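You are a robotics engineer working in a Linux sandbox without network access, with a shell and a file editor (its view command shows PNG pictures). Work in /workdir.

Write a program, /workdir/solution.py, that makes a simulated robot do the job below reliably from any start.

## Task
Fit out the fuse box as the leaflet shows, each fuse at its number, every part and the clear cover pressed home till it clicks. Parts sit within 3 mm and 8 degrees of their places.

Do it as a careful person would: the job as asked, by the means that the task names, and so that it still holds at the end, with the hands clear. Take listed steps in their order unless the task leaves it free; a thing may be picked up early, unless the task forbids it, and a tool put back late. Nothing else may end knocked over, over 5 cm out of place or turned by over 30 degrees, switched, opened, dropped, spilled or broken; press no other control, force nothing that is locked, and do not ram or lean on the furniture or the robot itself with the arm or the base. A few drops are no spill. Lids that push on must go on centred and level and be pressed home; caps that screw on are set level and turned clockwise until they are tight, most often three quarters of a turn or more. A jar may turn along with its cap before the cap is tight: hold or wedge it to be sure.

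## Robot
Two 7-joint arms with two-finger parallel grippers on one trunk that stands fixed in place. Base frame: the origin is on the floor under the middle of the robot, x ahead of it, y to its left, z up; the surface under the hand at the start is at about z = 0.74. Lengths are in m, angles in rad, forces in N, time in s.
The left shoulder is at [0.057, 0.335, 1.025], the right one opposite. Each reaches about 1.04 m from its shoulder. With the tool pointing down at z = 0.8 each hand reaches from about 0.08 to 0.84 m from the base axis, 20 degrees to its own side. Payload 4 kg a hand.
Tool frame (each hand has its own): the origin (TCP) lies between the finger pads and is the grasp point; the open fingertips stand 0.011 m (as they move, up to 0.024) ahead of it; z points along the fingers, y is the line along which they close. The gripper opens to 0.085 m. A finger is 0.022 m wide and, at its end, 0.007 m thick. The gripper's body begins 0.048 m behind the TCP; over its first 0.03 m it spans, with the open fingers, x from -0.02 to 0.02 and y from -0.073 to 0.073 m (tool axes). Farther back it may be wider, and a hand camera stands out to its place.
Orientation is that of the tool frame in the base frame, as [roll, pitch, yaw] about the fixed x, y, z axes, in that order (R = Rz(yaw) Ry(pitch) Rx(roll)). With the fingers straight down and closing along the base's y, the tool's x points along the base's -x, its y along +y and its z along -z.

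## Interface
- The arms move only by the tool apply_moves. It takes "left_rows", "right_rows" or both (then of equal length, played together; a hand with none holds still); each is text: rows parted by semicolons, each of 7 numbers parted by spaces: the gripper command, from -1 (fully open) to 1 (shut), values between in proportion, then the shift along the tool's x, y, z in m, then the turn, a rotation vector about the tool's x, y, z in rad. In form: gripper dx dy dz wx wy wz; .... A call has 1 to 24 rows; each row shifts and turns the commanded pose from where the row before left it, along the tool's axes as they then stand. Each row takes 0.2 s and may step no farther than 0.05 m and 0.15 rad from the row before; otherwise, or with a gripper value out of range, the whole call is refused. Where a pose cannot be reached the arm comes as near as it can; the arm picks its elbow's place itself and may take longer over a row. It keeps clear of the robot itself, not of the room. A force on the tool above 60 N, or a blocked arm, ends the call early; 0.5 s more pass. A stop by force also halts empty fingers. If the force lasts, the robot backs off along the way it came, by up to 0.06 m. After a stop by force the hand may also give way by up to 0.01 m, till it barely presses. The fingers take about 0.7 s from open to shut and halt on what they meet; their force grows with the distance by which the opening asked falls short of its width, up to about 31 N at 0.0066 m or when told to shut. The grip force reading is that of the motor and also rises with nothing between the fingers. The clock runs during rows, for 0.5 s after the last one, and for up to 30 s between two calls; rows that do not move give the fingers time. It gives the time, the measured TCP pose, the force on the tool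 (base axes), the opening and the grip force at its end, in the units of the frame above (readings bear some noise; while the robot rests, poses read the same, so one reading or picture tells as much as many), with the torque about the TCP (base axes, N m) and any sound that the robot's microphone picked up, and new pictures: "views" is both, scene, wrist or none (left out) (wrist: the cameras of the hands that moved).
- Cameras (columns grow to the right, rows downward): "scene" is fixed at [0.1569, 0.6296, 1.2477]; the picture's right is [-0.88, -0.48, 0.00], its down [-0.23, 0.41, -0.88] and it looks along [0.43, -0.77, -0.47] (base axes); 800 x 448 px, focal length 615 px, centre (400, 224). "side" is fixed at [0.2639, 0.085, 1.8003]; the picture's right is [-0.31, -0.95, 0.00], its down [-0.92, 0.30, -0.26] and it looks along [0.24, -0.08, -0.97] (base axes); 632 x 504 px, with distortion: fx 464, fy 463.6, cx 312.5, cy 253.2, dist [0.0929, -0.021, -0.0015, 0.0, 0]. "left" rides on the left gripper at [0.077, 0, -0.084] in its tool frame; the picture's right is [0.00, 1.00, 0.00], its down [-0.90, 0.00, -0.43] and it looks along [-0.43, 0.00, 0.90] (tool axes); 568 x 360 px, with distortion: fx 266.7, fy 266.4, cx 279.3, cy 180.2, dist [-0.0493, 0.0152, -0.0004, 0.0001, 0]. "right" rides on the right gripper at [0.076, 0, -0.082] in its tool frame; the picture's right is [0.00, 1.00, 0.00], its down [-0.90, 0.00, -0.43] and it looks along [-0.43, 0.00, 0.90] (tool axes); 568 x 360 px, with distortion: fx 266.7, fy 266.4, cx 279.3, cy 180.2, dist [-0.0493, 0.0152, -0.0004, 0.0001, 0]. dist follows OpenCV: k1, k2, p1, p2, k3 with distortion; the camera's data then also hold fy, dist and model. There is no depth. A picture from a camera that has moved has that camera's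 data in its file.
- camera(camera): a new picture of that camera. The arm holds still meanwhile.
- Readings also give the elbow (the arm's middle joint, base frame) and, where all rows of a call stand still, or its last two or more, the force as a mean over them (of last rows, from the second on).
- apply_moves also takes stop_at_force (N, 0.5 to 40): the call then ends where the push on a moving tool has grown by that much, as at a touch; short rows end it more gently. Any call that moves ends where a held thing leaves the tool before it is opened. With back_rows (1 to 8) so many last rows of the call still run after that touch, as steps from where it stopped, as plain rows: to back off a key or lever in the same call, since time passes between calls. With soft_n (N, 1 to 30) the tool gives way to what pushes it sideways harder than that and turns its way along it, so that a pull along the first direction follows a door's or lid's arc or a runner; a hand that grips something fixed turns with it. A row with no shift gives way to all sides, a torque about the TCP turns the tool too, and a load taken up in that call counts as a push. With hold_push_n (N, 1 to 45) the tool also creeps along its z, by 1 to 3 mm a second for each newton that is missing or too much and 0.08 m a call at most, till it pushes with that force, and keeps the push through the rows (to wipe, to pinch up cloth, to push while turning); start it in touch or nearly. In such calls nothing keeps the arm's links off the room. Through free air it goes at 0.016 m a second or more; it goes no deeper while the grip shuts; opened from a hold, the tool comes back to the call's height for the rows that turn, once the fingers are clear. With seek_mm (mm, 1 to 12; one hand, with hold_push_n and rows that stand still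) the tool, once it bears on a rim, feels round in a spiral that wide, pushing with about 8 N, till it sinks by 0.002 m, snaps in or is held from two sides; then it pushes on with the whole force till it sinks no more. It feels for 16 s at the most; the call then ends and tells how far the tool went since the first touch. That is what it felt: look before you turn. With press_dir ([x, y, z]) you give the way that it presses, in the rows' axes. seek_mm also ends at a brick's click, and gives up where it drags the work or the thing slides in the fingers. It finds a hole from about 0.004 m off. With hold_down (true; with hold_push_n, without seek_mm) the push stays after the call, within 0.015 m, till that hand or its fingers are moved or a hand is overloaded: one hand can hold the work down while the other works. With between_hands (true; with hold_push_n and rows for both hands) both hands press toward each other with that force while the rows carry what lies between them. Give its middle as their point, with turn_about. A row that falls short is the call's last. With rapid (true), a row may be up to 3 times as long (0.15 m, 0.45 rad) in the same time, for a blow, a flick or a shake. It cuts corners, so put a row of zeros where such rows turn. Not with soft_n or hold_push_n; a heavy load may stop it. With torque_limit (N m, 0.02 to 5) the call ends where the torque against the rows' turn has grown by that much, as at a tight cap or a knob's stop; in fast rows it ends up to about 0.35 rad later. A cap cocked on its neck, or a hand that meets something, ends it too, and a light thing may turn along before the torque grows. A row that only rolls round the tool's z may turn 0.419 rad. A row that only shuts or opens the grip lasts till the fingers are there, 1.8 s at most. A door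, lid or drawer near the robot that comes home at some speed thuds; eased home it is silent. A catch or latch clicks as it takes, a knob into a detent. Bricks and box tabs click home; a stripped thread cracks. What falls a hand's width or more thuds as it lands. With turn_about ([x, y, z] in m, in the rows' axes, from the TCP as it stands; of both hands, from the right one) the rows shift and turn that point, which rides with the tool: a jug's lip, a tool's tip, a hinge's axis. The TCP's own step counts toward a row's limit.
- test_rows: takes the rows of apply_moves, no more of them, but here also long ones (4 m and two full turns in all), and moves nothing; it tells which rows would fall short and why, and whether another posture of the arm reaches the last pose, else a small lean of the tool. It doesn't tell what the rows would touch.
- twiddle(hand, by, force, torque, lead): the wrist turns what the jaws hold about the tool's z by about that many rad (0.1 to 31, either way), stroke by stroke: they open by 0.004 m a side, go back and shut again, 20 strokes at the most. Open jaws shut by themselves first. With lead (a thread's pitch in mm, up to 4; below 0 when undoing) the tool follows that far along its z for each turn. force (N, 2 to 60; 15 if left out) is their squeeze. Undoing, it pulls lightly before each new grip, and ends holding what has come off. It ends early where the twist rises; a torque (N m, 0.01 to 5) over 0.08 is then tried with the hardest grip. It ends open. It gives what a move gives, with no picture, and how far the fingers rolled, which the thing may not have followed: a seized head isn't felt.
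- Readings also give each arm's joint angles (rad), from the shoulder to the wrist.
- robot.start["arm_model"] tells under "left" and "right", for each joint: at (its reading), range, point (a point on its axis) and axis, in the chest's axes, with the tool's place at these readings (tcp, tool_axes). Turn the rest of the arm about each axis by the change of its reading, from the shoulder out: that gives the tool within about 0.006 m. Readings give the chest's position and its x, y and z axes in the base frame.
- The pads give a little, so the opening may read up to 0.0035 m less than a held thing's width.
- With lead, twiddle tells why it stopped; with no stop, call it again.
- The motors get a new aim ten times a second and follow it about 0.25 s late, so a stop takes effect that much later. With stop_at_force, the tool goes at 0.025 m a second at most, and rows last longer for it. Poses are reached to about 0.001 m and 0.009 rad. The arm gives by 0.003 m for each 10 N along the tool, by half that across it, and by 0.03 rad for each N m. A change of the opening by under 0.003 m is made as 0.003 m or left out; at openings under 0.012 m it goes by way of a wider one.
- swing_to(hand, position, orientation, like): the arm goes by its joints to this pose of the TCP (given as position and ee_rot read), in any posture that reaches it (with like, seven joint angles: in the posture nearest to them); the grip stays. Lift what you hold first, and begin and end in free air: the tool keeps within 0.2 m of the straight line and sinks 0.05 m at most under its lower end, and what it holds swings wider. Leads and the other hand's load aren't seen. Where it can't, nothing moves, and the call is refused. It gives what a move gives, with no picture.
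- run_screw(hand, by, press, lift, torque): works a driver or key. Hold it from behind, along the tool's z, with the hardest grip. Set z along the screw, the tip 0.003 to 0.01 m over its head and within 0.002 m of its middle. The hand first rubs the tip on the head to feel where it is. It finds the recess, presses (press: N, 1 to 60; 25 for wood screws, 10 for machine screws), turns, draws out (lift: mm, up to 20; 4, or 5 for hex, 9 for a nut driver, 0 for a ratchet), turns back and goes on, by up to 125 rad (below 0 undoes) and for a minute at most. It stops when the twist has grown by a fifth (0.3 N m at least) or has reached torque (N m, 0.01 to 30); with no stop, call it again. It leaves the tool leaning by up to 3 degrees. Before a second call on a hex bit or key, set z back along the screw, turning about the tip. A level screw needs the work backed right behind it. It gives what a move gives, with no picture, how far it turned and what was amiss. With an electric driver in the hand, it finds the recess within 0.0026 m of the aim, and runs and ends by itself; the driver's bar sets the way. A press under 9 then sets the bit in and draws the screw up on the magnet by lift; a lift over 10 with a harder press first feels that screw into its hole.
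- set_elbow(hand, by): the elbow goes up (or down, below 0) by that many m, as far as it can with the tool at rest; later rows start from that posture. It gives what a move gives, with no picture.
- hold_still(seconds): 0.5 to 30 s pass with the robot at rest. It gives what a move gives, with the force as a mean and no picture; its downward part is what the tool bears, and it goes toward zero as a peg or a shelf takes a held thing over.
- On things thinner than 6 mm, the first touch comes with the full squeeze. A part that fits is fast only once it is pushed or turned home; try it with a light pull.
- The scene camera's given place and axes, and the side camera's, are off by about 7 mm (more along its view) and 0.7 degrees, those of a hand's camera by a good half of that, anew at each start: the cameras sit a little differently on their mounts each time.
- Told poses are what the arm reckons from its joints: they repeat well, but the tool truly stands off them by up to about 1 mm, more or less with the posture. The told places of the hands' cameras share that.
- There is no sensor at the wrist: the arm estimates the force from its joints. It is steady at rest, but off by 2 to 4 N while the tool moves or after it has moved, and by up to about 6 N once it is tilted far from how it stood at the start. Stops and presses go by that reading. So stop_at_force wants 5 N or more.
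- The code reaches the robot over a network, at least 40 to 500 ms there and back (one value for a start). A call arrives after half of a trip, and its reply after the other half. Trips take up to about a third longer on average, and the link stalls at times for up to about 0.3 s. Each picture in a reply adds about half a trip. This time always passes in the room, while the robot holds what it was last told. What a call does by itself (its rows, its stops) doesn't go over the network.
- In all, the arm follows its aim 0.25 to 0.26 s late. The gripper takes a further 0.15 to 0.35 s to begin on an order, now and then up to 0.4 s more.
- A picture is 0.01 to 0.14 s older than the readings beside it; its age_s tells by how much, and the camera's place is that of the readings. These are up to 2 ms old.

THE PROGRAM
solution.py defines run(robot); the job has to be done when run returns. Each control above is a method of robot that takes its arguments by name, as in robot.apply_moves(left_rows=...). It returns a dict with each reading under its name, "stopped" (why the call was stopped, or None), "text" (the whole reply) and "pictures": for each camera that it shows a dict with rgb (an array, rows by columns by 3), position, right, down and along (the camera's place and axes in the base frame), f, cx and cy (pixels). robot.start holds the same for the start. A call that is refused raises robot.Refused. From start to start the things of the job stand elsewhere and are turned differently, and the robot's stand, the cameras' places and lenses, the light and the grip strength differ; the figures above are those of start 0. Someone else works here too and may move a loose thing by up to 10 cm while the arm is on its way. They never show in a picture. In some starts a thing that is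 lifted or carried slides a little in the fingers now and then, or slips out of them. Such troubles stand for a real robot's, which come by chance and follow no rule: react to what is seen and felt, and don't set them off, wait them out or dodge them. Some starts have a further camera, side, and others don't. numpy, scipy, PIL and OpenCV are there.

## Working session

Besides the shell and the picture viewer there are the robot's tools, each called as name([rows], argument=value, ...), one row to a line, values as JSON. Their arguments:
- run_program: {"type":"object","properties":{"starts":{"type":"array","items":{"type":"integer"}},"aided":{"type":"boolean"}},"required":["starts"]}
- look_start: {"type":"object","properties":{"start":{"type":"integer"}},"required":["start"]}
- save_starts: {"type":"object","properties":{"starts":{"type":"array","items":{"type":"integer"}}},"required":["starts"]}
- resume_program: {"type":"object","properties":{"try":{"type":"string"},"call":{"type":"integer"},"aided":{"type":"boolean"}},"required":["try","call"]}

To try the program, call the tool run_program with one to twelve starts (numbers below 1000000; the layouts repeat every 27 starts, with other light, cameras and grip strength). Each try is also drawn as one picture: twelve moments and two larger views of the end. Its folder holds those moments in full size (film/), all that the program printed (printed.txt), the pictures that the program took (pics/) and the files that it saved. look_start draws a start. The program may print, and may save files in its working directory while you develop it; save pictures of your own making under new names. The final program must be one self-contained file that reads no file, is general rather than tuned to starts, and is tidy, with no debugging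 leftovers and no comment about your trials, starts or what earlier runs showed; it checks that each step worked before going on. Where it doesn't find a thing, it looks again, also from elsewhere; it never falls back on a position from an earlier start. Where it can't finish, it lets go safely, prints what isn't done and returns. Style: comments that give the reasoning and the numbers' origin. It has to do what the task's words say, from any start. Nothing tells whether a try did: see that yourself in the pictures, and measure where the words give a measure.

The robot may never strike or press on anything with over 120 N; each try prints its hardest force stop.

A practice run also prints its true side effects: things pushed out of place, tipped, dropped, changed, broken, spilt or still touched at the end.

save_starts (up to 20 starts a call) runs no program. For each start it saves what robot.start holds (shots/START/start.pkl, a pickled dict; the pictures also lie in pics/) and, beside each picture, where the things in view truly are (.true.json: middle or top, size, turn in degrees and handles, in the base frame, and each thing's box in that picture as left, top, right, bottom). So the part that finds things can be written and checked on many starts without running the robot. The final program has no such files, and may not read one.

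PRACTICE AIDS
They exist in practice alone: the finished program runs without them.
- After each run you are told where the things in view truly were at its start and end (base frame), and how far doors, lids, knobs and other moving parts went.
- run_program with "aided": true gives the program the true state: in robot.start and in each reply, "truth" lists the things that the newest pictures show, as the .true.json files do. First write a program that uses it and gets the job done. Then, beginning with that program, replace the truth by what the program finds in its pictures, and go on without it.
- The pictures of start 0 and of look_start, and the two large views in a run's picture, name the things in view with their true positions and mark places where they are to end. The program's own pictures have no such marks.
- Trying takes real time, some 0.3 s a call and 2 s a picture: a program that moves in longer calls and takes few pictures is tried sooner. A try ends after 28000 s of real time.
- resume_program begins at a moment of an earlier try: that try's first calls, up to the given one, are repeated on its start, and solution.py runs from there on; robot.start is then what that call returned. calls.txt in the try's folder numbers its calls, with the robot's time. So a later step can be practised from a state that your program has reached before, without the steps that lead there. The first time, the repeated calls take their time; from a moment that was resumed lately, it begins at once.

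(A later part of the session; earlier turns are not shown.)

```bash
cd /workdir && cat src/e_parts.py
```

```text
# ---------------------------------------------------------------- the parts

class Kind:
    """A kind of part, with sizes in mm as measured in close pictures. Its frame has the origin in
    the middle of the body, x along the width, y through the thickness and z away from the pins."""

    def __init__(self, name, colours, size, pins, grip, force):
        self.name, self.colours = name, colours
        self.size = np.array(size) * MM
        self.width, self.thickness, self.height = self.size
        self.body = Shape(np.eye(4), self.size / 2)
        pins = Shape.spans(*pins).moved(frame(-Z * self.height / 2)) if pins else Shape()
        self.shape = self.body + pins
        self.looks = [(self.body, colours), (pins, METAL)]      # the pieces that a camera sees
        self.pin_length = -self.shape.corners()[:, 2].min() - self.height / 2
        self.radius = np.linalg.norm(self.shape.corners(), axis=1).max()
        self.grip = grip * MM       # how far above the body's foot the fingertips take it
        self.force = force          # a little more than its catch takes (N)
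        self.cloud = np.concatenate([place(pose, grid(*[np.linspace(-1, 1, 9)] * 3) * half)
                                     for pose, half in zip(self.shape.poses, self.shape.halves)])


def blades(inner, outer, length, rows=(0,)):
    return [((side * inner, side * outer), (y - 0.6, y + 0.6), (-length, 0)) for side in (-1, 1) for y in rows]


FUSES = {amps: Kind(f"{colour} {amps} A fuse", {colour: 1, "white": 0.4}, (19.6, 5.6, 13.3),
                    blades(1.7, 7.4, 6.7), 10.5, 14)
         for amps, colour in {30: "green", 20: "yellow", 15: "blue", 10: "red", 5: "orange", 3: "purple"}.items()}
BLACK_RELAY, WHITE_RELAY = (Kind(f"{name} relay", {name: 1, "grey": grey}, (22, 15, 25.3),
                                 blades(2.1, 8, 7.7, (-4, 4)), 18, 20)
                            for name, grey in (("black", 0.45), ("white", 0.6)))
IGNITER = Kind("igniter", {"blue": 1}, (53.3, 24, 35.5), [((-14.5, 14.5), (-6, 6), (-11.5, 0))], 20, 24)
DIODE = Kind("diode", {"brown": 1}, (18, 10.6, 17), blades(1.7, 7.2, 7), 12, 18)
FLASHER = Kind("flasher", dict(white=1, grey=1, black=0.7), (28, 28, 33), blades(1.7, 9.1, 9), 20, 18)
# Its can shows grey where it mirrors the ceiling, and elsewhere whatever it lies on.
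FLASHER.looks = [(Mirror.spans(((-14.1, 14.1), (-14.1, 14.1), (-11.5, 16))), FLASHER.colours),
                 (Can.spans(((-14, 14), (-14, 14), (-11.5, 16.5))), FLASHER.colours | dict(wood=0.5)),
                 (Can.spans(((-14.5, 14.5), (-14.5, 14.5), (-16.5, -11.5))), dict(black=1, grey=0.3)),
                 (FLASHER.looks[1][0], METAL | dict(black=0.55, wood=0.35))]
COVER = Kind("cover", dict(grey=1, white=1, blue=0.5), (31, 135, 27), [], 15, 24)      # the blue plate shows through it
COVER.looks = [(Shape.spans(((-15.5, 15.5), (-67.5, 67.5), (12, 13.5))), COVER.colours)]        # its walls hardly show
KINDS = [*FUSES.values(), BLACK_RELAY, WHITE_RELAY, FLASHER, IGNITER, DIODE, COVER]
LOOKALIKES = [(BLACK_RELAY, WHITE_RELAY, FLASHER, COVER), (FUSES[15], IGNITER)]

# The ways to rest on a level top; where the pins point sideways, they point along y.
FLAT, UPRIGHT, HEAD_DOWN = frame(turn=X * np.pi / 2), np.eye(4), frame(turn=X * np.pi)
ON_EDGE = FLAT @ frame(turn=Z * np.pi / 2)
HALF_TURN = frame(turn=Z * np.pi)       # every part looks and fits the same after this
PLAUSIBLE = 0.55        # a guess that stands out less than this from what is round it is dropped
RANDOM = np.random.default_rng(0)


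def resting(kind, rest, floor):
    """The pose of a part that rests that way on the floor. On a rack, an upright one has its pins in a slot."""
    bearing = kind.body if rest is UPRIGHT and floor > TABLE + 12 * MM else kind.shape
    return shifted(rest, Z * (floor - bearing.moved(rest).corners()[:, 2].min()))


class Sight:
    """The pixels of one view round a place, as rays, and how well each suits each piece of a part."""

    def __init__(self, view, kind, middle, bench):
        pitch, reach = place(inverse(view.pose), middle)[2] / view.focal[0], 1.25 * kind.radius + 6 * MM
        stride = int(reach / pitch / 60) + 1
        columns, rows = (np.arange(max(at - reach / pitch, 0), min(at + reach / pitch, size), stride).astype(int)
                         for at, size in zip(view.pixels(middle), view.size))
        patch = np.ix_(rows, columns)
        self.eye, self.kind, self.rays = view.eye, kind, view.rays(grid(rows, columns)[:, ::-1])
        self.pixel_area = (stride * pitch) ** 2

        def depth(shape):
            return (shape.near(middle, 2 * reach) + view.fingers).depths(self.eye, self.rays).min(0)

        @functools.cache
        def shown(name, fine):
            """How likely each ray shows this material, and the same where no known thing could have given it.
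            The lettering on the case may pass for pins, but is too fine to pass for a body."""
            share = cv2.GaussianBlur(view.shows({name: 1}), (0, 0), 0.8)[patch].ravel()
            lettering = LABELS.moved(bench.box) if fine and name in NEUTRAL else Shape()
            return np.array([share, share * np.isinf(depth(bench.lookalikes(view, name) + lettering))])

        # A ray counts 1 if it tells of the piece, -1 if it shows another colour, -0.3 if it is explained already.
        shares = [sum(shown(name, number > 0) * weight for name, weight in colours.items())
                  for number, (_, colours) in enumerate(kind.looks)]
        self.suits = [0.7 * own + 1.3 * telling - 1 for own, telling in shares]
        self.telling, self.screen = 2 * shares[0][1] - 1, depth(bench.fixtures())

    def covered(self, poses, picks=slice(None), grown=0.0):
        """For each piece of the part and each pose, the rays that meet this piece first."""
        rays = self.rays[picks]
        depths = np.array([shape.grown(grown).moved(poses).depths(self.eye, rays)
                           .reshape(-1, len(shape.poses), len(rays)).min(1) for shape, _ in self.kind.looks])
        return (depths == depths.min(0)) & (depths < self.screen[picks])

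    def scores(self, poses, picks=slice(None)):
        """The area that suits the part at each pose, less the area that doesn't."""
        return self.pixel_area * sum(hit @ suit[picks] for hit, suit in zip(self.covered(poses, picks), self.suits))

    def ranks(self, poses):
        """Like scores, but quicker: only a sample of the rays on which the poses differ is cast."""
        hits = self.covered(poses[:6])
        picks = np.flatnonzero((hits != hits[:, :1]).any((0, 1)))
        return max(1, len(picks) / 400) * self.scores(poses, RANDOM.permutation(np.r_[picks, 0])[:400])

    def contrast(self, pose):
        """The area in sight of those pieces that differ from wood, and how much better their colour
        suits there than in a band round the part (1 at best)."""
        inside = self.covered(pose)[:, 0] & [["wood" not in colours] for _, colours in self.kind.looks]
        near, far = (self.covered(pose, grown=by * MM).any((0, 1)) for by in (2, 5))
        inner, outer = ((values * zone).sum() / max(zone.sum(), 1)
                        for values, zone in ((self.suits, inside), (self.telling, far & ~near)))
        return inside.sum() * self.pixel_area, (inner - outer) / 2


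def polish(sights, pose, axes, spread, rounds, fault=lambda poses: 0):
    """Improves a pose by the cross-entropy method: random steps (mm and degrees, in the given axes,
    about the part's middle), of which the best set the next round's middle and spread."""
    pivot = frame(pose[:3, 3], turn_of(axes))

    def stepped(steps):
        return pivot @ frame(steps[..., :3], steps[..., 3:]) @ inverse(pivot) @ pose

    mean, scatter = np.zeros(6), np.diag((spread * np.repeat([MM, DEG], 3)) ** 2)
    for _ in range(rounds):
        steps = RANDOM.multivariate_normal(np.zeros(6), scatter, 24, method="eigh", check_valid="ignore")
        steps = np.stack([steps, -steps], 1).reshape(-1, 6)
        poses = stepped(mean + steps)
        best = steps[np.argsort(fault(poses) - sum(sight.ranks(poses) for sight in sights))[:10]]
        mean, scatter = mean + best.mean(0), 0.3 * scatter + 0.7 * best.T @ best / len(best)
    return stepped(mean)


class Part:
    """A loose part near a place, with the pose that suits the three best views of it."""

    def __init__(self, kind, middle, views, bench, careful=False):
        self.kind, self.inspected = kind, careful
        self.views = sorted((view for view in views if view.faces(middle)), key=lambda view: view.rating(middle))[:3]
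        sights = [Sight(view, kind, middle, bench) for view in self.views]
        fixtures = bench.fixtures().near(middle, 3 * kind.radius)

        def scores(poses):
            return sum(sight.scores(poses) for sight in sights)

        def merit(fit):
            # Nearly all parts lie flat, so another way of resting has to suit a twentieth better.
            return scores(fit[0])[0] * (1 if fit[2] is FLAT else 0.95)

        floor = 1 - fixtures.depths(np.r_[middle[:2], 1], -Z[None]).min(initial=1 - TABLE)
        floors = {floor, bench.table} if floor > TABLE + 5 * MM else {floor}
        rests = [UPRIGHT] if kind is COVER else [FLAT, UPRIGHT, HEAD_DOWN] + [ON_EDGE] * (kind is not FLASHER)
        headings = frame(np.r_[middle[:2], 0], np.outer(np.arange(0, 180, 15) * DEG, Z))
        roll, shift, fits = 30 * (kind is FLASHER), 2 + 0.08 * kind.radius / MM, []
        for rest, floor in itertools.product(rests, floors):
            pose = resting(kind, rest, floor)
            first = headings[sum(sight.ranks(headings @ pose) for sight in sights).argmax()]
            # The body's outline hardly tells which end has the pins, so all four ways get a chance.
            for quarter in range(4 if abs(rest[2, 2]) < 0.5 else 1):
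                axes = first @ frame(turn=Z * quarter * np.pi / 2)
                spread = [shift, shift, 0, 0, roll * (rest is FLAT), 8]
                fits.append((polish(sights, axes @ pose, axes, spread, 4), rest is FLAT, rest))
        likely = sorted(fits, key=merit)[-4:]
        fits = [(polish(sights, pose, level_axes(pose), [0.8, 0.8, 0, 0, roll * flat / 2, 2], 8), flat, rest)
                for pose, flat, rest in likely[-2:]]
        self.pose, _, self.rest = max(fits, key=merit)
        self.crowded = kind.shape.gaps(self.pose, (RACKS + HARDWARE).moved(bench.box))[0] < 3 * MM
        if self.crowded and len(sights) > 1 and careful:
            # It may lean on what it touches. It can neither sink into that nor float above it.
            slotless = (TABLE_TOP + HARDWARE).moved(bench.box).near(middle, 3 * kind.radius)

            def fault(poses):
                sunk = -np.minimum(kind.body.gaps(poses, fixtures), kind.shape.gaps(poses, slotless))
                afloat = kind.shape.gaps(poses, fixtures)
                return len(sights) * kind.radius * (1.5 * np.maximum(sunk - MM, 0) + 0.7 * np.maximum(afloat - MM, 0))

            poses = np.array([polish(sights, shifted(pose, 3 * MM * Z), np.eye(4), [2, 2, 2.5, 18, 18, 8], 16, fault)
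                              for pose, _, _ in likely + fits])
            worth = scores(poses) - fault(poses)
            if worth.max() > 1.03 * (scores(self.pose) - fault(self.pose))[0]:
                self.pose, self.rest = poses[worth.argmax()], None
        if kind is FLASHER and careful:
            self.find_roll(sights)
        self.score = scores(self.pose)[0] / len(sights)
        self.area, self.quality = self.standing_out(sights)

    def find_roll(self, sights):
        """Turns the flasher about its axis till its blades fit. Each view may be shifted a little by itself."""
        shifts = frame(grid(*[(-0.7 * MM, 0, 0.7 * MM)] * 2, [0]))
        foot = place(self.pose, -Z * self.kind.height / 2)
        for rolls in (np.arange(-90, 90, 10), np.arange(-12, 13, 2)):
            poses, total = self.pose @ frame(turn=np.outer(rolls * DEG, Z)), 0
            for sight in sights:
                picks = np.linalg.norm(np.cross(unit(sight.rays), foot - sight.eye), axis=1) < 15 * MM
                if picks.any():
                    total = total + np.max([sight.scores(shift @ poses, picks) for shift in shifts], 0)
            self.pose = poses[np.convolve(np.pad(total, 1, "edge"), (1, 2, 1), "valid").argmax()]

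    def standing_out(self, sights):
        areas, contrasts = np.transpose([sight.contrast(self.pose) for sight in sights])
        return areas.max(), areas @ contrasts / max(areas.sum(), 1e-9)

    def track(self, view, bench):
        """Trims the pose to a new close view. Gives whether the part lies as was thought."""
        sight, before = Sight(view, self.kind, self.middle, bench), self.pose
        # One view may be too flat to tell the heading, so a heading that came from three close ones stays.
        self.pose = polish([sight], before, np.eye(4), [1.5, 1.5, 0, 0, 0, 0 if self.inspected else 3], 10)
        distance, angle = apart(before, self.pose)
        if distance > 6 * MM or angle > 12 * DEG or self.standing_out([sight])[1] < 0.45:
            # A side that lies in the shade may pass for wood, and so lead the fit astray.
            self.pose = before
            return self.inspected and self.standing_out([sight])[1] > 0.33
        if self.inspected or self.kind is COVER:
            return True
        # Seen from afar, the wrong side may have been taken for the one with the pins.
        turned = frame(self.middle, np.outer((1, 2, 3), Z * np.pi / 2)) @ shifted(self.pose, -self.middle)
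        rivals = np.array([polish([sight], pose, np.eye(4), [1.5, 1.5, 0, 0, 0, 1], 4) for pose in turned])
        sights = [sight] + [Sight(earlier, self.kind, self.middle, bench) for earlier in self.views]
        own, *others = sum(sight.scores(np.r_[[self.pose], rivals]) for sight in sights)
        return own > 0.98 * max(others)

    def doubt(self):
        """Notes that its pose is not to be relied on till it has been looked at closely again."""
        self.rest, self.inspected = None, False

    @property
    def lies_free(self):
        """Whether it rests on the open table in its usual way."""
        return self.rest is (UPRIGHT if self.kind is COVER else FLAT) and not self.crowded

    @property
    def needs_a_look(self):
        """Whether the pose, or the kind, may be wrong. A plainly seen part stands out by 0.8 or more."""
        return not self.inspected and (not self.lies_free or self.kind is FLASHER or self.quality < 0.75)

    @property
    def middle(self):
        return self.pose[:3, 3]

    def shape(self):
        return self.kind.shape.moved(self.pose)

    def overlaps(self, other):
        return self.kind.body.gaps(self.pose, other.shape())[0] < -3 * MM


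def has_shifted(view, kind, pose):
    """Whether a fuse that is held upright has slid or turned in the fingers. Down the picture its side
    and its top are two bands on the table; their bounds tell its place, and their widths its turn."""
    across, up = view.tool[:3, 1], pose[:3, 2]
    near = np.cross(up, across)
    near *= np.sign(near @ (view.eye - pose[:3, 3]))
    slides, turns = grid(np.arange(-8, 8, 0.1) * MM, np.arange(-30, 18) * DEG).T
    poses = frame(pose[:3, 3] + np.outer(slides, up), np.outer(turns, np.cross(near, up)))
    edges = np.array([near * y * kind.thickness / 2 + up * z * kind.height / 2 for y, z in ((1, -1), (1, 1), (-1, 1))])
    bounds = view.pixels(edges @ poses[:, :3, :3].transpose(0, 2, 1) + poses[:, None, :3, 3])[..., 1]
    rows = np.arange(bounds.min() - 2, bounds.max() + 2, 0.1)
    columns = view.pixels(pose[:3, 3] + np.outer(np.linspace(-0.4, 0.4, 17) * kind.width, across))[:, 0]
    tones = np.median(np.log(view.colours(np.stack(np.meshgrid(columns, rows), -1)) + 15), 1)
    tones -= 0.6 * tones.mean(1, keepdims=True)     # hue counts for more than brightness
    sums = np.cumsum(np.r_[[np.zeros(3)], tones - tones.mean(0)], 0)
    bounds = np.pad(np.searchsorted(rows, bounds), ((0, 0), (1, 1)), constant_values=(0, len(rows)))
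    best = ((np.diff(sums[bounds], axis=1) ** 2).sum(-1) / np.maximum(np.diff(bounds), 1)).sum(1).argmax()
    # Blur widens the bright top, so that a fuse that sits true reads as -1.8 +- 0.9 mm and -9 +- 1.5 degrees.
    return abs(slides[best] + 1.8 * MM) > 4 * MM or abs(turns[best] + 9 * DEG) > 4.5 * DEG


def level_axes(pose):
    """Level axes whose y points the way of the part's pins or, if it stands, of its own y."""
    way = -pose[:3, 2] if abs(pose[2, 2]) < 0.9 else pose[:3, 1]
    return frame(turn=Z * np.arctan2(-way[0], way[1]))
```

```bash
cd /workdir && cat src/f_bench.py src/g_grips.py
```

```text
# ---------------------------------------------------------------- the bench

LEAFLET_WIDTH, LEAFLET_HEIGHT, LEAFLET_LEAN = 0.424, 0.30, 25 * DEG
# The leaflet's steps in order: what goes in, the middle of its socket's top, and how far above
# that the part's foot is when it is home (mm).
STEPS = [*zip((BLACK_RELAY, WHITE_RELAY, WHITE_RELAY, BLACK_RELAY), RELAY_SOCKETS, [-4.4] * 4),
         (FLASHER, FLASHER_SLOT, 0.7), (IGNITER, IGNITER_SOCKET, 2), (DIODE, DIODE_SLOT, 2),
         *zip((FUSES[amps] for amps in (30, 15, 10, 5, 20, 10, 3, 15)), FUSE_SLOTS, [0.7] * 8),
         (COVER, (0, 0, 0), -6.5)]


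class Step:
    """A step of the leaflet: what goes in, and the pose at which that is home."""

    def __init__(self, kind, home):
        self.kind, self.home = kind, home
        self.done, self.attempts = False, 0
        self.grip = None        # while a part is left in the socket unchecked: the tool's pose, and the part's in it


class Bench:
    """All that is known of the table: the box with what is in it, the leaflet and the loose parts."""

    def __init__(self, box):
        self.box, self.table = box, box[2, 3] - BOX_HEIGHT
        self.leaflet, self.loose = Shape(), []
        self.steps = [Step(kind, box @ frame(np.array(socket) * MM + Z * (foot * MM + kind.height / 2)))
                      for kind, socket, foot in STEPS]

    @property
    def seated(self):
        return [step for step in self.steps if step.done]

    @property
    def unseated(self):
        """The kind of each part that is still to go in."""
        return [step.kind for step in self.steps if not step.done]

    def tick(self, step):
        step.done = True
        self.loose = [part for part in self.loose if part.kind in self.unseated]

    def furniture(self):
        """All that stays in place on the table."""
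        parts = (step.kind.body.moved(step.home) for step in self.seated)
        return sum(parts, (HARDWARE + RACKS).moved(self.box)) + self.leaflet

    def fixtures(self):
        return self.furniture() + TABLE_TOP.moved(self.box)

    def clutter(self, but=None):
        return sum((part.shape() for part in self.loose if part is not but), Shape())

    def lookalikes(self, view, colour):
        """The known things that may show this colour."""
        known = [(shape.moved(self.box), colours) for shape, colours in BOX_LOOKS]
        known += [(step.kind.body.moved(step.home), step.kind.colours | NEUTRAL) for step in self.seated]
        return sum((shape for shape, colours in known if colour in colours), view.fingers + self.leaflet).grown(1.2 * MM)

    def find_leaflet(self, views):
        """Finds its lower edge: the longest straight line behind the box where wood gives way to paper."""
        xs, ys = np.arange(self.box[0, 3] + 0.125, 1.05, 2 * MM), np.arange(-0.7, 0.7, 4 * MM)
        points = []
        for view in views:
            wood, paper = (view.plan(view.shows(names), frame(Z * TABLE), xs, ys) > 0.5
                           for names in (dict(wood=1), dict(white=1, grey=1)))
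            rows, columns = np.nonzero(wood[:-4] & paper[2:-2] & paper[4:])
            edge = np.c_[xs[rows + 1], ys[columns], np.full(len(rows), TABLE)]
            points.append(edge[view.sees(edge)])
        points, lines = np.concatenate(points), []
        for yaw in np.arange(-30, 30, 0.5) * DEG:
            local = place(frame(turn=-Z * yaw), points)
            counts, bounds = np.histogram(local[:, 0], np.arange(0.3, 1.4, 4 * MM))
            lines.append((counts.max(), yaw, local[np.abs(local[:, 0] - bounds[counts.argmax()] - 2 * MM) < 4 * MM]))
        count, yaw, line = max(lines, key=lambda entry: entry[0])
        if count < 50:
            return False
        # Of the points on that line, those of the leaflet are the most that its width can span.
        along = np.sort(line[:, 1])
        ends = np.searchsorted(along, along + LEAFLET_WIDTH + 4 * MM)
        first = (ends - np.arange(len(along))).argmax()
        a, b = along[first], along[ends[first] - 1]
        foot = frame(turn=Z * yaw) @ frame((np.median(line[:, 0]), (a + b) / 2, TABLE))
        half = max(LEAFLET_WIDTH - (b - a) / 2, LEAFLET_WIDTH / 2) + 3 * MM
        # It stands like a tent, so all that is behind its face counts as solid.
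        face = foot @ frame(turn=Y * LEAFLET_LEAN) @ frame((0.11, 0, LEAFLET_HEIGHT / 2))
        self.leaflet = Shape(face, (0.11, half, LEAFLET_HEIGHT / 2))
        return True

    def blobs(self, view, wanted):
        """The kind and place of each patch in the view that has a kind's colour, about its size
        and, but for the wanted kind, wood round it."""
        pitch = 2 * MM
        xs, ys = (np.arange(-0.3, 0.3, pitch) + at for at in view.eye[:2])
        points = np.stack(np.meshgrid(xs, ys, TABLE, indexing="ij"), -1)[:, :, 0]
        spots = np.float32(view.pixels(points))
        inside = ((spots > 1) & (spots < view.size - 2)).all(-1)
        plans = {name: cv2.remap(view.shows({name: 1}), spots, None, cv2.INTER_LINEAR) * inside for name in MATERIALS}
        wood = plans.pop("wood")
        for name, plan in plans.items():
            shown = plan > 0.05
            plan[shown] *= ~self.lookalikes(view, name).grown(MM).hides(points[shown], view.eye)
        for kind in dict.fromkeys(self.unseated):
            colour = sum(plans[name] * weight for name, weight in kind.colours.items())
            core = np.ones((int(kind.size.min() * 0.45 / pitch) + 1,) * 2)
            _, labels, stats, centres = cv2.connectedComponentsWithStats(
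                cv2.morphologyEx(np.uint8(colour > 0.42), cv2.MORPH_OPEN, core))
            faces = np.prod(kind.size) / kind.size
            areas = stats[:, cv2.CC_STAT_AREA] * pitch ** 2
            least = faces.max() if kind is COVER or kind is FLASHER else faces.min()
            for label in np.flatnonzero((0.35 * least < areas) & (areas < 2 * faces.sum())):
                patch = labels == label
                near, far = (cv2.dilate(np.uint8(patch), np.ones((size, size))) for size in (5, 15))
                on_wood = kind is wanted or wood[far > near].mean() > 0.2
                if colour[patch].mean() - 2 * colour[far > near].mean() < 0.45 or not on_wood:
                    continue
                column, row = centres[label]
                ray = np.array([[xs[0] + row * pitch, ys[0] + column * pitch, TABLE]]) - view.eye
                raised = self.fixtures().moved(frame(Z * max(kind.size.min() / 2, 5 * MM)))
                middle = view.eye + ray[0] * raised.depths(view.eye, ray).min(initial=1)
                if view.faces(middle) and TABLE_AREA.moved(self.box).near(middle, 0).poses.size:
                    yield kind, middle

    def notice(self, views, but=None, wanted=None):
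        """Brings the list of loose parts up to date with these views. A wanted kind may also claim
        what has passed for another kind so far; a close look has to settle that."""
        for part in [part for part in self.loose if part is not but]:
            sights = [Sight(view, part.kind, part.middle, self) for view in views if view.faces(part.middle)]
            area, quality = part.standing_out(sights) if sights else (0, 1)
            if area > 0.6 * part.area and quality < 0.4:
                self.loose.remove(part)

        def claims(kind):
            return [part for part in self.loose if kind is not wanted or part.kind is kind or part.inspected]

        found = []
        blobs = [(view, kind, middle) for view in views for kind, middle in self.blobs(view, wanted)]
        for view, kind, middle in sorted(blobs, key=lambda blob: blob[0].rating(blob[2])):
            known = claims(kind) + [part for part in found if part.kind is kind and part.quality > PLAUSIBLE]
            if not any(part.shape().near(middle, 4 * MM).poses.size or part.shape().hides(middle[None], view.eye)[0]
                       for part in known):
                found.append(Part(kind, middle, views, self))
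        # Where two guesses claim one patch, the one that explains more of it wins.
        for part in sorted(found, key=lambda part: -part.score):
            if part.quality > PLAUSIBLE and not any(map(part.overlaps, claims(part.kind))):
                if any(map(part.overlaps, self.loose)):
                    part.doubt()
                self.loose.append(part)

    def settle(self, part, views):
        """Replaces a guess by what these close views show in its place. Gives that part, or None."""
        self.loose.remove(part)
        if not any(view.faces(part.middle) for view in views):
            return None
        rivals = [kind for group in LOOKALIKES if part.kind in group for kind in group if kind in self.unseated]
        kind = max(rivals, key=lambda kind: Part(kind, part.middle, views, self).score) if rivals[1:] else part.kind
        found = Part(kind, part.middle, views, self, careful=True)
        if found.quality > PLAUSIBLE and np.linalg.norm((found.middle - part.middle)[:2]) < 1.3 * kind.radius:
            self.loose = [other for other in self.loose if not found.overlaps(other)] + [found]
        else:
            found = None
        self.notice(views, found)
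        return found


# ---------------------------------------------------------------- ways to grip

# The parts lie on their sides and go in upright. The hand can lean about 60 degrees with its camera
# on top before it meets the table, so it picks at 60 and is left with 30 for putting in.
SEATING_LEAN = 30 * DEG
BACK_OFF = frame(-Z * 0.055)        # from here the grasp point is in the middle of the hand's picture
SIDE_ROOM = 6 * MM                  # between each open finger and the part


def seating_grip(kind):
    """The tool's pose in the frame of a part that is to be put in. For a part that lies with its y
    axis down, one corner of each fingertip is on the table."""
    tool = pointing_down((0, 0, 0), np.pi / 2, 0 if kind is COVER else SEATING_LEAN)
    corner = np.array([0, PAD_HALF_WIDTH if kind is COVER else kind.thickness / 2, kind.grip - kind.height / 2])
    return shifted(tool, corner - place(tool, (-PAD_HALF_WIDTH, 0, tip_reach(kind.width))))


def ready_pose(kind, middle, axes):
    """A part's pose as seating_grip wants it, from its middle and its level axes."""
    return frame(middle) @ axes @ (UPRIGHT if kind is COVER else FLAT @ HALF_TURN)


def cant(kind, poses):
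    """How far each pose is tilted from lying flat or, for the cover, from standing."""
    up = poses[..., 2, :3]
    level = up[..., 2] if kind is COVER else np.hypot(up[..., 0], up[..., 1]) if kind is FLASHER else np.abs(up[..., 1])
    return np.arccos(np.clip(level, -1, 1))


def laying_leans(kind, held):
    """(cost, lean) for the two best leans of the hand for putting down what it holds like this.
    A part that is let go within 45 degrees of flat topples flat."""
    leans = np.arange(-60, 46, 2.5)
    cants = cant(kind, frame(turn=np.outer(np.pi - leans * DEG, Y)) @ held) / DEG
    costs = np.where(cants < 45, cants / 10, 7) + np.abs(leans) / 30
    gentle = np.where(np.abs(leans) <= max(0, abs(leans[costs.argmin()]) - 20), costs, np.inf)
    return [(costs[k], leans[k] * DEG) for k in {costs.argmin(), gentle.argmin()}]


def level_pose(part):
    """The part's pose; for the flasher, which is round, the one whose x axis is level."""
    roll = np.arctan2(-part.pose[2, 0], part.pose[2, 1]) if part.kind is FLASHER else 0
    return part.pose @ frame(turn=Z * roll)


def holds(part, hand, failed):
    """For each direction from which the hand could pinch two opposite faces of the part: the costs
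    and the tool's poses for several places and depths, the part's width, and its span between the fingers."""
    kind, pose = part.kind, level_pose(part)
    cloud = place(pose, kind.cloud)
    low, high = np.sort(kind.body.moved(pose).corners()[:, 2])[[0, -1]]
    # The fingertips go down to the body's lowest point, or less far: 22 mm of pad, or two thirds of a tall part.
    asides, lifts = grid(np.array([0, -4, 4, -8, 8, -11, 11]) * MM, np.array([0.3, 1.5, 3, 5, 8, 12]) * MM).T
    levels = max(low, high - max(0.022, 0.64 * (high - low))) + lifts
    care = 1 + len(failed)
    for axis, flip in itertools.product(range(3), (-1, 1)):
        across = flip * pose[:3, axis]
        along = cloud @ across
        width, faces = np.ptp(along), [cloud[side * along > (side * along).max() - 0.1 * MM] for side in (-1, 1)]
        if abs(across[2]) > 0.72 or width > FULL_OPENING - 3 * SIDE_ROOM:
            continue
        down, upright = unit(across * across[2] - Z), frame(part.middle)
        upright[:3, :3] = np.transpose([np.cross(across, down), across, down])
        for lean in (0, -20, 20, -40, 40):
            square = upright @ frame(turn=Y * lean * DEG)
            effort = min(laying_leans(kind, inverse(square) @ pose))[0] / care + abs(lean) / 60 + (axis == 2)
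            # Beside a wall or far out, the hand may have to come askew. The squeeze then turns the part.
            for skew, tilt in grid((0, -18, 18, -35, 35), (0, -12, 12)):
                tool = frame(part.middle, Z * skew * DEG) @ shifted(square, -part.middle) @ frame(turn=X * tilt * DEG)
                spans = place(inverse(tool), kind.shape.moved(pose).corners())[:, 1]
                if not hand.in_reach(tool, -0.01) or np.ptp(spans) > FULL_OPENING - 2 * SIDE_ROOM:
                    continue
                ends = spans.min() - 2 * SIDE_ROOM, spans.max() + 2 * SIDE_ROOM
                tips = place(tool, grid((-PAD_HALF_WIDTH, PAD_HALF_WIDTH), ends, [0]))
                depths = (levels - tips[:, 2].min() - asides * tool[2, 0]) / tool[2, 2]
                # A good grip has much of each face under its pad, and evenly about the part's middle.
                shares, offset = 1, 0
                for x, _, z in (place(inverse(tool), face).T for face in faces):
                    inside = (np.abs(x - asides[:, None]) < PAD_HALF_WIDTH) & (z < depths[:, None] - 0.5 * MM)
                    shares = np.minimum(shares, inside.mean(1) * max(1, np.ptp(x) / (2 * PAD_HALF_WIDTH)))
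                    offset = offset + inside @ x / np.maximum(inside.sum(1), 1) / 2
                again = sum(abs(old[:3, 1] @ tool[:3, 1]) > 0.9 and old[:3, 2] @ tool[:3, 2] > 0.96 for old in failed)
                costs = (np.interp(shares, (0.1, 0.35, 1), (9, 3.3, 0)) + np.abs(offset) / (4 * MM)
                         + effort + abs(skew) / 14 + abs(tilt) / 8 + 2 * again / care)
                tools = tool @ frame(np.c_[asides, np.full(len(asides), sum(ends) / 2), depths - tip_reach(width)])
                fit = ((shares > (0.6 if kind is FLASHER else 0.45 if axis == 2 else 0.12))
                       & hand.in_reach(tools, 3 * MM) & hand.in_reach(tools @ BACK_OFF, 3 * MM))
                if fit.any():
                    yield costs[fit], tools[fit], width, np.ptp(spans)


def fetching_grips(part, hand, obstacles, failed):
    """(cost, tool pose, opening) of the best grips that are clear of the obstacles, cheapest first.
    Those that are like one of the failed tool poses cost more, and with each failure here a firm hold
    and room for the fingers count for more against an easy way to lay the part down."""
    near, grips = obstacles.near(part.middle, 0.3), []
    failed = [old for old in failed if np.linalg.norm(old[:3, 3] - part.middle) < 0.05]
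    for costs, tools, width, span in sorted(holds(part, hand, failed), key=lambda hold: hold[0].min()):
        if len(grips) == 16 and costs.min() > grips[-1][0]:
            break
        best = (np.inf,)
        # Room between the fingers and the part, room round the fingers (mm), and the cost of having so little.
        for inside, outside, narrow in ((6, 4, 0), (4.5, 2.5, 0.6), (3, 1.5, 1.6), (2, 0.5, 3.2)):
            opening, narrow = span + 2 * inside * MM, narrow * (1 + len(failed) / 2)
            shape = finger_shape(opening, width).grown(np.array([outside, outside, 0]) * MM) + HAND_BODY.grown(2 * MM)
            totals = np.where(shape.gaps(tools, near, MM) > 0, costs + narrow, np.inf)
            best = min(best, (totals.min(), tools[totals.argmin()], opening), key=lambda grip: grip[0])
            if best[0] < costs.min() + narrow + 0.6:
                break
        if np.isfinite(best[0]):
            grips = sorted([*grips, best], key=lambda grip: grip[0])[:16]
    return grips
```

```bash
cd /workdir && sed -n 1,260p src/h_work.py
```

```text
# ---------------------------------------------------------------- the job

DOWN = 2.5 * MM     # a part that is home reads within 1.7 mm of its height; one in its funnel, 3.5 mm higher
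GONE = -4.5 * MM    # a part that has fallen over is at least 6 mm lower
ATTEMPTS = 10


class Fitter:
    """Does the job. Either hand fetches a part and lays it in front of the box with its pins to the
    left; the right hand picks it up from there and puts it in."""

    def __init__(self, robot):
        self.left, self.right = self.hands = Hand(robot, "left"), Hand(robot, "right")
        self.bench = None
        self.last_seen = {}         # for each kind, where a search begins
        self.setbacks = 0           # how many attempts in a row have failed
        self.failed = []            # tool poses of the grips that did not bring their part away

    # ------------------------------------------------------------ getting about

    def obstacles(self, hand, but=None):
        other = self.right if hand is self.left else self.left
        unknown = Shape.spans(((150, 1200), (-900, 900), (700, 800)))     # nothing loose is 60 mm tall
        known = unknown if self.bench is None else self.bench.fixtures() + self.bench.clutter(but)
        return known + other.shape().moved(other.pose)

    def hands_for(self, point):
        """Both hands, the better one for this point first. The right one does all that it reaches with ease."""
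        easy = np.linalg.norm((point - self.right.shoulder)[:2]) < 0.62
        return (self.right, self.left) if easy or point[1] < 0 else (self.left, self.right)

    def arrive(self, hand, goal, then=()):
        """Brings the hand to the goal, with the other one out of the way. Gives whether it could."""
        if not hand.in_reach(np.array([goal, *then])).all():
            return False
        for other in self.hands:
            if other is not hand and not other.at(other.rest):
                other.park(self.obstacles(other))
        obstacles = self.obstacles(hand)
        return hand.shape().gaps(goal, obstacles)[0] > 2 * MM and hand.reach(goal, obstacles, then)

    def first_reached(self, hand, options):
        """Tries the options, each a goal and the poses after it, and again with the arm untwisted."""
        for _ in range(2):
            for number, (goal, *then) in enumerate(options):
                if self.arrive(hand, goal, then):
                    return number
            hand.park(self.obstacles(hand))
        return None

    def park(self):
        for hand in self.hands:
            hand.park(self.obstacles(hand))

    # ------------------------------------------------------------ looking

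    def view_from(self, hand, goal):
        """A list with the picture from that tool pose, or an empty one. Shut fingers would hide its middle."""
        hand.asked = FULL_OPENING
        return [hand.look()] if self.arrive(hand, goal) else []

    def view_of(self, hand, target, distance, yaw, lean):
        """The same for a target and a side (degrees, for the right hand; mirrored for the left)."""
        return self.view_from(hand, looking_at(target, distance, -hand.side * yaw * DEG, lean * DEG))

    def find_box(self):
        """Finds the box, and with it calibrates both cameras."""
        self.park()
        for x, y in grid((0.58, 0.43, 0.7), (-0.05, 0.15, -0.25)):
            views = self.view_of(self.right, np.array([x, y, TABLE]), 0.32, -180, -30)
            match, box = spot_box(*views) if views else (0, None)
            if match > 0.45:        # the box matches by 0.55 to 0.7, anything else by 0.35 at most
                break
        else:
            raise Setback("it is not to be found")
        rough = frame(np.r_[box[:2, 3], TABLE + BOX_HEIGHT], turn_of(box))
        for hand in (self.right, self.left):
            views = []
            for distance in (0.19, 0.24):
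                for yaw, lean in ((-270, 20), (-270, -10), (-180, -25), (-180, -50), (-90, -45), (-90, -10), (0, -5)):
                    views += self.view_of(hand, place(rough, (0.035, -0.04, 0)), distance, yaw, lean)
                box = calibrate(hand, views, rough)
                if box is not None:
                    break
                hand.park(self.obstacles(hand))
            else:
                raise Setback("too few pictures show it clearly")
            self.bench = self.bench or Bench(box)
            rough = frame(np.r_[box[:2, 3], TABLE + BOX_HEIGHT], turn_of(box))
            hand.bias = hand.bias + box[:3, 3] - self.bench.box[:3, 3]
            hand.read(hand.reply)

    def survey_view(self, spot, again=False):
        """A picture from 0.3 m above the spot, by the hand on that side; the second time from elsewhere."""
        hand = self.hands_for(np.r_[spot, TABLE])[0]
        sides = [(-180, -22), (-180, -40), (-90, -25)] if spot[0] > 0.5 else [(-90, -25), (0, -20), (-180, -10)]
        for yaw, lean in sides[again:]:
            views = self.view_of(hand, np.r_[spot, TABLE], 0.3, yaw, lean)
            if views:
                break
        return views

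    def survey(self):
        """Finds the leaflet and the loose parts."""
        views = []
        for spot in ((0.58, 0.12), (0.75, 0.12), (0.75, 0.36), (0.58, 0.36), (0.4, 0.36), (0.4, 0.12), (0.4, -0.1), (0.4, -0.33),
                     (0.4, -0.56), (0.58, -0.56), (0.75, -0.56), (0.75, -0.33), (0.58, -0.33), (0.58, -0.1), (0.75, -0.1)):
            views += self.survey_view(spot)
        if not self.bench.find_leaflet(views):
            for spot in grid([0.78], (-0.25, 0, 0.25)):
                views += self.survey_view(spot, again=True)
            self.bench.find_leaflet(views)
        self.bench.notice(views)

    def locate(self, kind):
        """A loose part of this kind whose pose can be relied on. If none is known, the whole table is
        searched twice, from different sides and beginning where one was last seen."""
        spots = grid((0.36, 0.48, 0.6, 0.74), np.arange(-0.6, 0.5, 0.2))
        last = self.last_seen.get(kind, self.bench.box[:3, 3])[:2]
        spots = [last, *spots[np.linalg.norm(spots - last, axis=1).argsort()]]

        def candidates():
            return [part for part in self.bench.loose if part.kind is kind
                    and not (part.needs_a_look and any(np.linalg.norm(part.middle - at) < 0.012 for at in refuted))]

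        for again in (False, True):
            refuted = []
            for number, spot in enumerate(spots):
                # A twin that is not accounted for may have fallen onto the socket, so it is sought nearby first.
                while len(candidates()) >= (1 if again or number > 3 else self.bench.unseated.count(kind)):
                    part = min(candidates(), key=lambda part: np.linalg.norm(part.middle[:2] - last) - 0.3 * part.quality)
                    if not part.needs_a_look:
                        return part
                    refuted.append(part.middle)
                    self.inspect(part)
                self.bench.notice(self.survey_view(spot, again), wanted=kind)
        return None

    def inspect(self, part):
        """Looks at the part closely from three sides."""
        middle, views = part.middle, []
        hand = self.hands_for(middle)[0]
        sides = [*grid(np.arange(-315, 1, 45), (10, -55)), (-180, -25), (-90, -25), (-180, -45), (-135, -40), (-225, -40)]
        goals = [looking_at(middle, 0.18, yaw * DEG, lean * DEG) for yaw, lean in sides]
        fixtures = self.bench.fixtures() + self.bench.clutter(part)
        goals = [goal for goal in goals if not fixtures.hides(middle[None] + 2 * MM * Z, (goal @ CAMERA)[:3, 3])[0]]

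        if part.kind is FLASHER:        # its blades show from that end and from the sides only
            goals = [goal for goal in goals if (goal @ CAMERA)[:3, 2] @ part.pose[:3, 2] > -0.25]

        def likeness(goal):
            # The first view is to face the pins, each further one to differ from those before.
            sight = (goal @ CAMERA)[:3, 2]
            alike = max((sight @ view.pose[:3, 2] for view in views), default=-sight @ part.pose[:3, 2])
            return alike + 0.03 * apart(goal, hand.pose)[1]

        while goals and len(views) < 3:
            views += self.view_from(hand, goals.pop(np.argmin([likeness(goal) for goal in goals])))
        self.bench.settle(part, views)

    # ------------------------------------------------------------ picking up and putting down

    def approach(self, hand, part, grips):
        """Brings the open hand before the first of the grips that it can reach, and looks at the part
        from there. Gives that grip, as the part now lies."""
        hand.asked = grips[0][1]
        number = self.first_reached(hand, [(tool @ BACK_OFF, tool) for tool, _ in grips])
        if number is None:
            return None
        tool, opening = grips[number]
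        hand.move(tool @ BACK_OFF, opening=opening)
        view, before = hand.look(), part.pose
        self.last_seen[part.kind] = part.middle
        if not part.track(view, self.bench):
            part.doubt()
            raise Setback("it does not lie as was thought")
        tool = part.pose @ inverse(before) @ tool
        self.bench.notice([view], part)        # its neighbours may have been moved
        if hand.shape().gaps(tool, self.bench.clutter(part))[0] < -2 * MM:
            raise Setback("something has come in the way")
        part.doubt()        # from here on the fingers may shift it
        return tool

    def take(self, hand, part):
        """Shuts the fingers on the part, checks that they hold it, notes how it sits in them and lifts it."""
        kind = part.kind
        hand.move(opening=0)
        pose, level = (inverse(hand.pose) @ pose for pose in (part.pose, level_pose(part)))
        axis = np.abs(level[1, :3]).argmax()
        squaring = np.cross(level[:3, axis] * np.sign(level[1, axis]), Y)
        # The squeeze turns the part square to the pads, or some of the way: the opening tells how far,
        # and whether a pad has passed over the pins.
        for shape, share in itertools.product((kind.shape, kind.body), (1, 0.75, 0.5, 0.25, 0)):
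            turn = frame(pose[:3, 3], squaring * share) @ frame(-pose[:3, 3])
            spans = place(turn @ level, shape.corners())[:, 1]
            if -3.5 * MM < hand.opening - np.ptp(spans) < 2 * MM:
                break
        else:
            hand.move(opening=max(np.ptp(spans), hand.opening) + SIDE_ROOM)
            raise Setback("the fingers did not close on it as planned")
        hand.kind, hand.held = kind, shifted(turn @ pose, -Y * (spans.min() + spans.max()) / 2)
        hand.taken_at = hand.pose
        hand.draw_up(0.045)
        self.bench.loose.remove(part)

    def fetch(self, part):
        """Takes the part wherever it lies and lays it ready for the right hand."""
        obstacles, plans = self.bench.clutter(part) + self.bench.furniture(), []
        for hand in self.hands_for(part.middle):
            grips = fetching_grips(part, hand, obstacles, self.failed)
            plans += [(grips[0][0] + 1.5 * len(plans), hand, grips)] if grips else []
        for _, hand, grips in sorted(plans, key=lambda plan: plan[0]):
            tool = self.approach(hand, part, [grip[1:] for grip in grips])
            if tool is not None:
                break
        else:
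            part.doubt()
            raise Setback("no hand can get at it")
        self.failed.append(tool)
        over = shifted(tool, Z * 2 * MM)
        hand.move(over @ frame(-Z * min(0.025, part.kind.radius)))
        # Open fingers that straddle a rack meet nothing, and must not sink so far that they shut on it.
        lower, fixtures = frame(np.outer(np.arange(1, 6), -Z * MM)) @ tool, self.bench.fixtures()
        stopped = finger_shape(hand.opening).grown((-2 * MM, -2 * MM, 0)).gaps(lower, fixtures) < 0
        clear = finger_shape(hand.opening, 0).gaps(lower, self.bench.furniture()) > MM
        if not hand.touch_down(tool, over, farther=np.cumprod(stopped | clear).sum() * MM):
            raise Setback("the fingers met something on the way down")
        self.take(hand, part)
        self.failed.pop()
        self.lay_down(hand)

    def stages(self, kind):
        """(cost, pose) of the free places before the box where the right hand could pick up such a part."""
        hand = self.right
        # The wrist is most at ease where the hand points a little away from the robot, rather than straight left.
        x, y, heading = grid(np.arange(-0.21, -0.1, 0.02), np.arange(-0.24, 0.34, 0.03), (-15, -25, -5)).T
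        height = (kind.height if kind is COVER else kind.thickness) / 2
        axes = self.bench.box @ frame(np.c_[x, y, np.full(len(x), height - BOX_HEIGHT)], np.outer(heading * DEG, Z))
        poses = axes @ ready_pose(kind, (0, 0, 0), np.eye(4))
        tools = poses @ seating_grip(kind)
        things = self.bench.clutter() + self.bench.furniture()
        shape = finger_shape(kind.width + 2 * SIDE_ROOM, kind.width) + HAND_BODY
        room = np.minimum(shape.gaps(tools, things, 0.02), kind.shape.gaps(poses, things, 0.045) - 0.025)
        costs = (np.hypot(axes[:, 0, 3] - 0.42, axes[:, 1, 3] - 0.11) * 8 + np.abs(heading + 15) / 20
                 + (0.02 - room) * 100 + RANDOM.uniform(0, 0.3, len(x)))
        return [(costs[k], axes[k]) for k in costs.argsort() if room[k] > 3 * MM and hand.in_reach(tools[k], 0.04)]

    def lay_down(self, hand):
        """Lays the held part on a free place, and looks how it came to lie."""
        kind, shape, options = hand.kind, hand.shape(), []
        for (cost, stage), (effort, lean), turn in itertools.product(self.stages(kind)[:8], laying_leans(kind, hand.held),
                                                                     (0, -90, 90, 180)):
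            tool = pointing_down((0, 0, 0), 0, lean)
            pose = tool @ hand.held
            tool = stage @ frame(turn=Z * turn * DEG) @ inverse(frame(pose[:3, 3]) @ level_axes(pose)) @ tool
            bearing = finger_shape(hand.opening) + kind.shape.moved(hand.held)
            low = bearing.moved(tool).corners()[:, 2].min()
            if kind is FLASHER and cant(kind, pose) < 10 * DEG:
```

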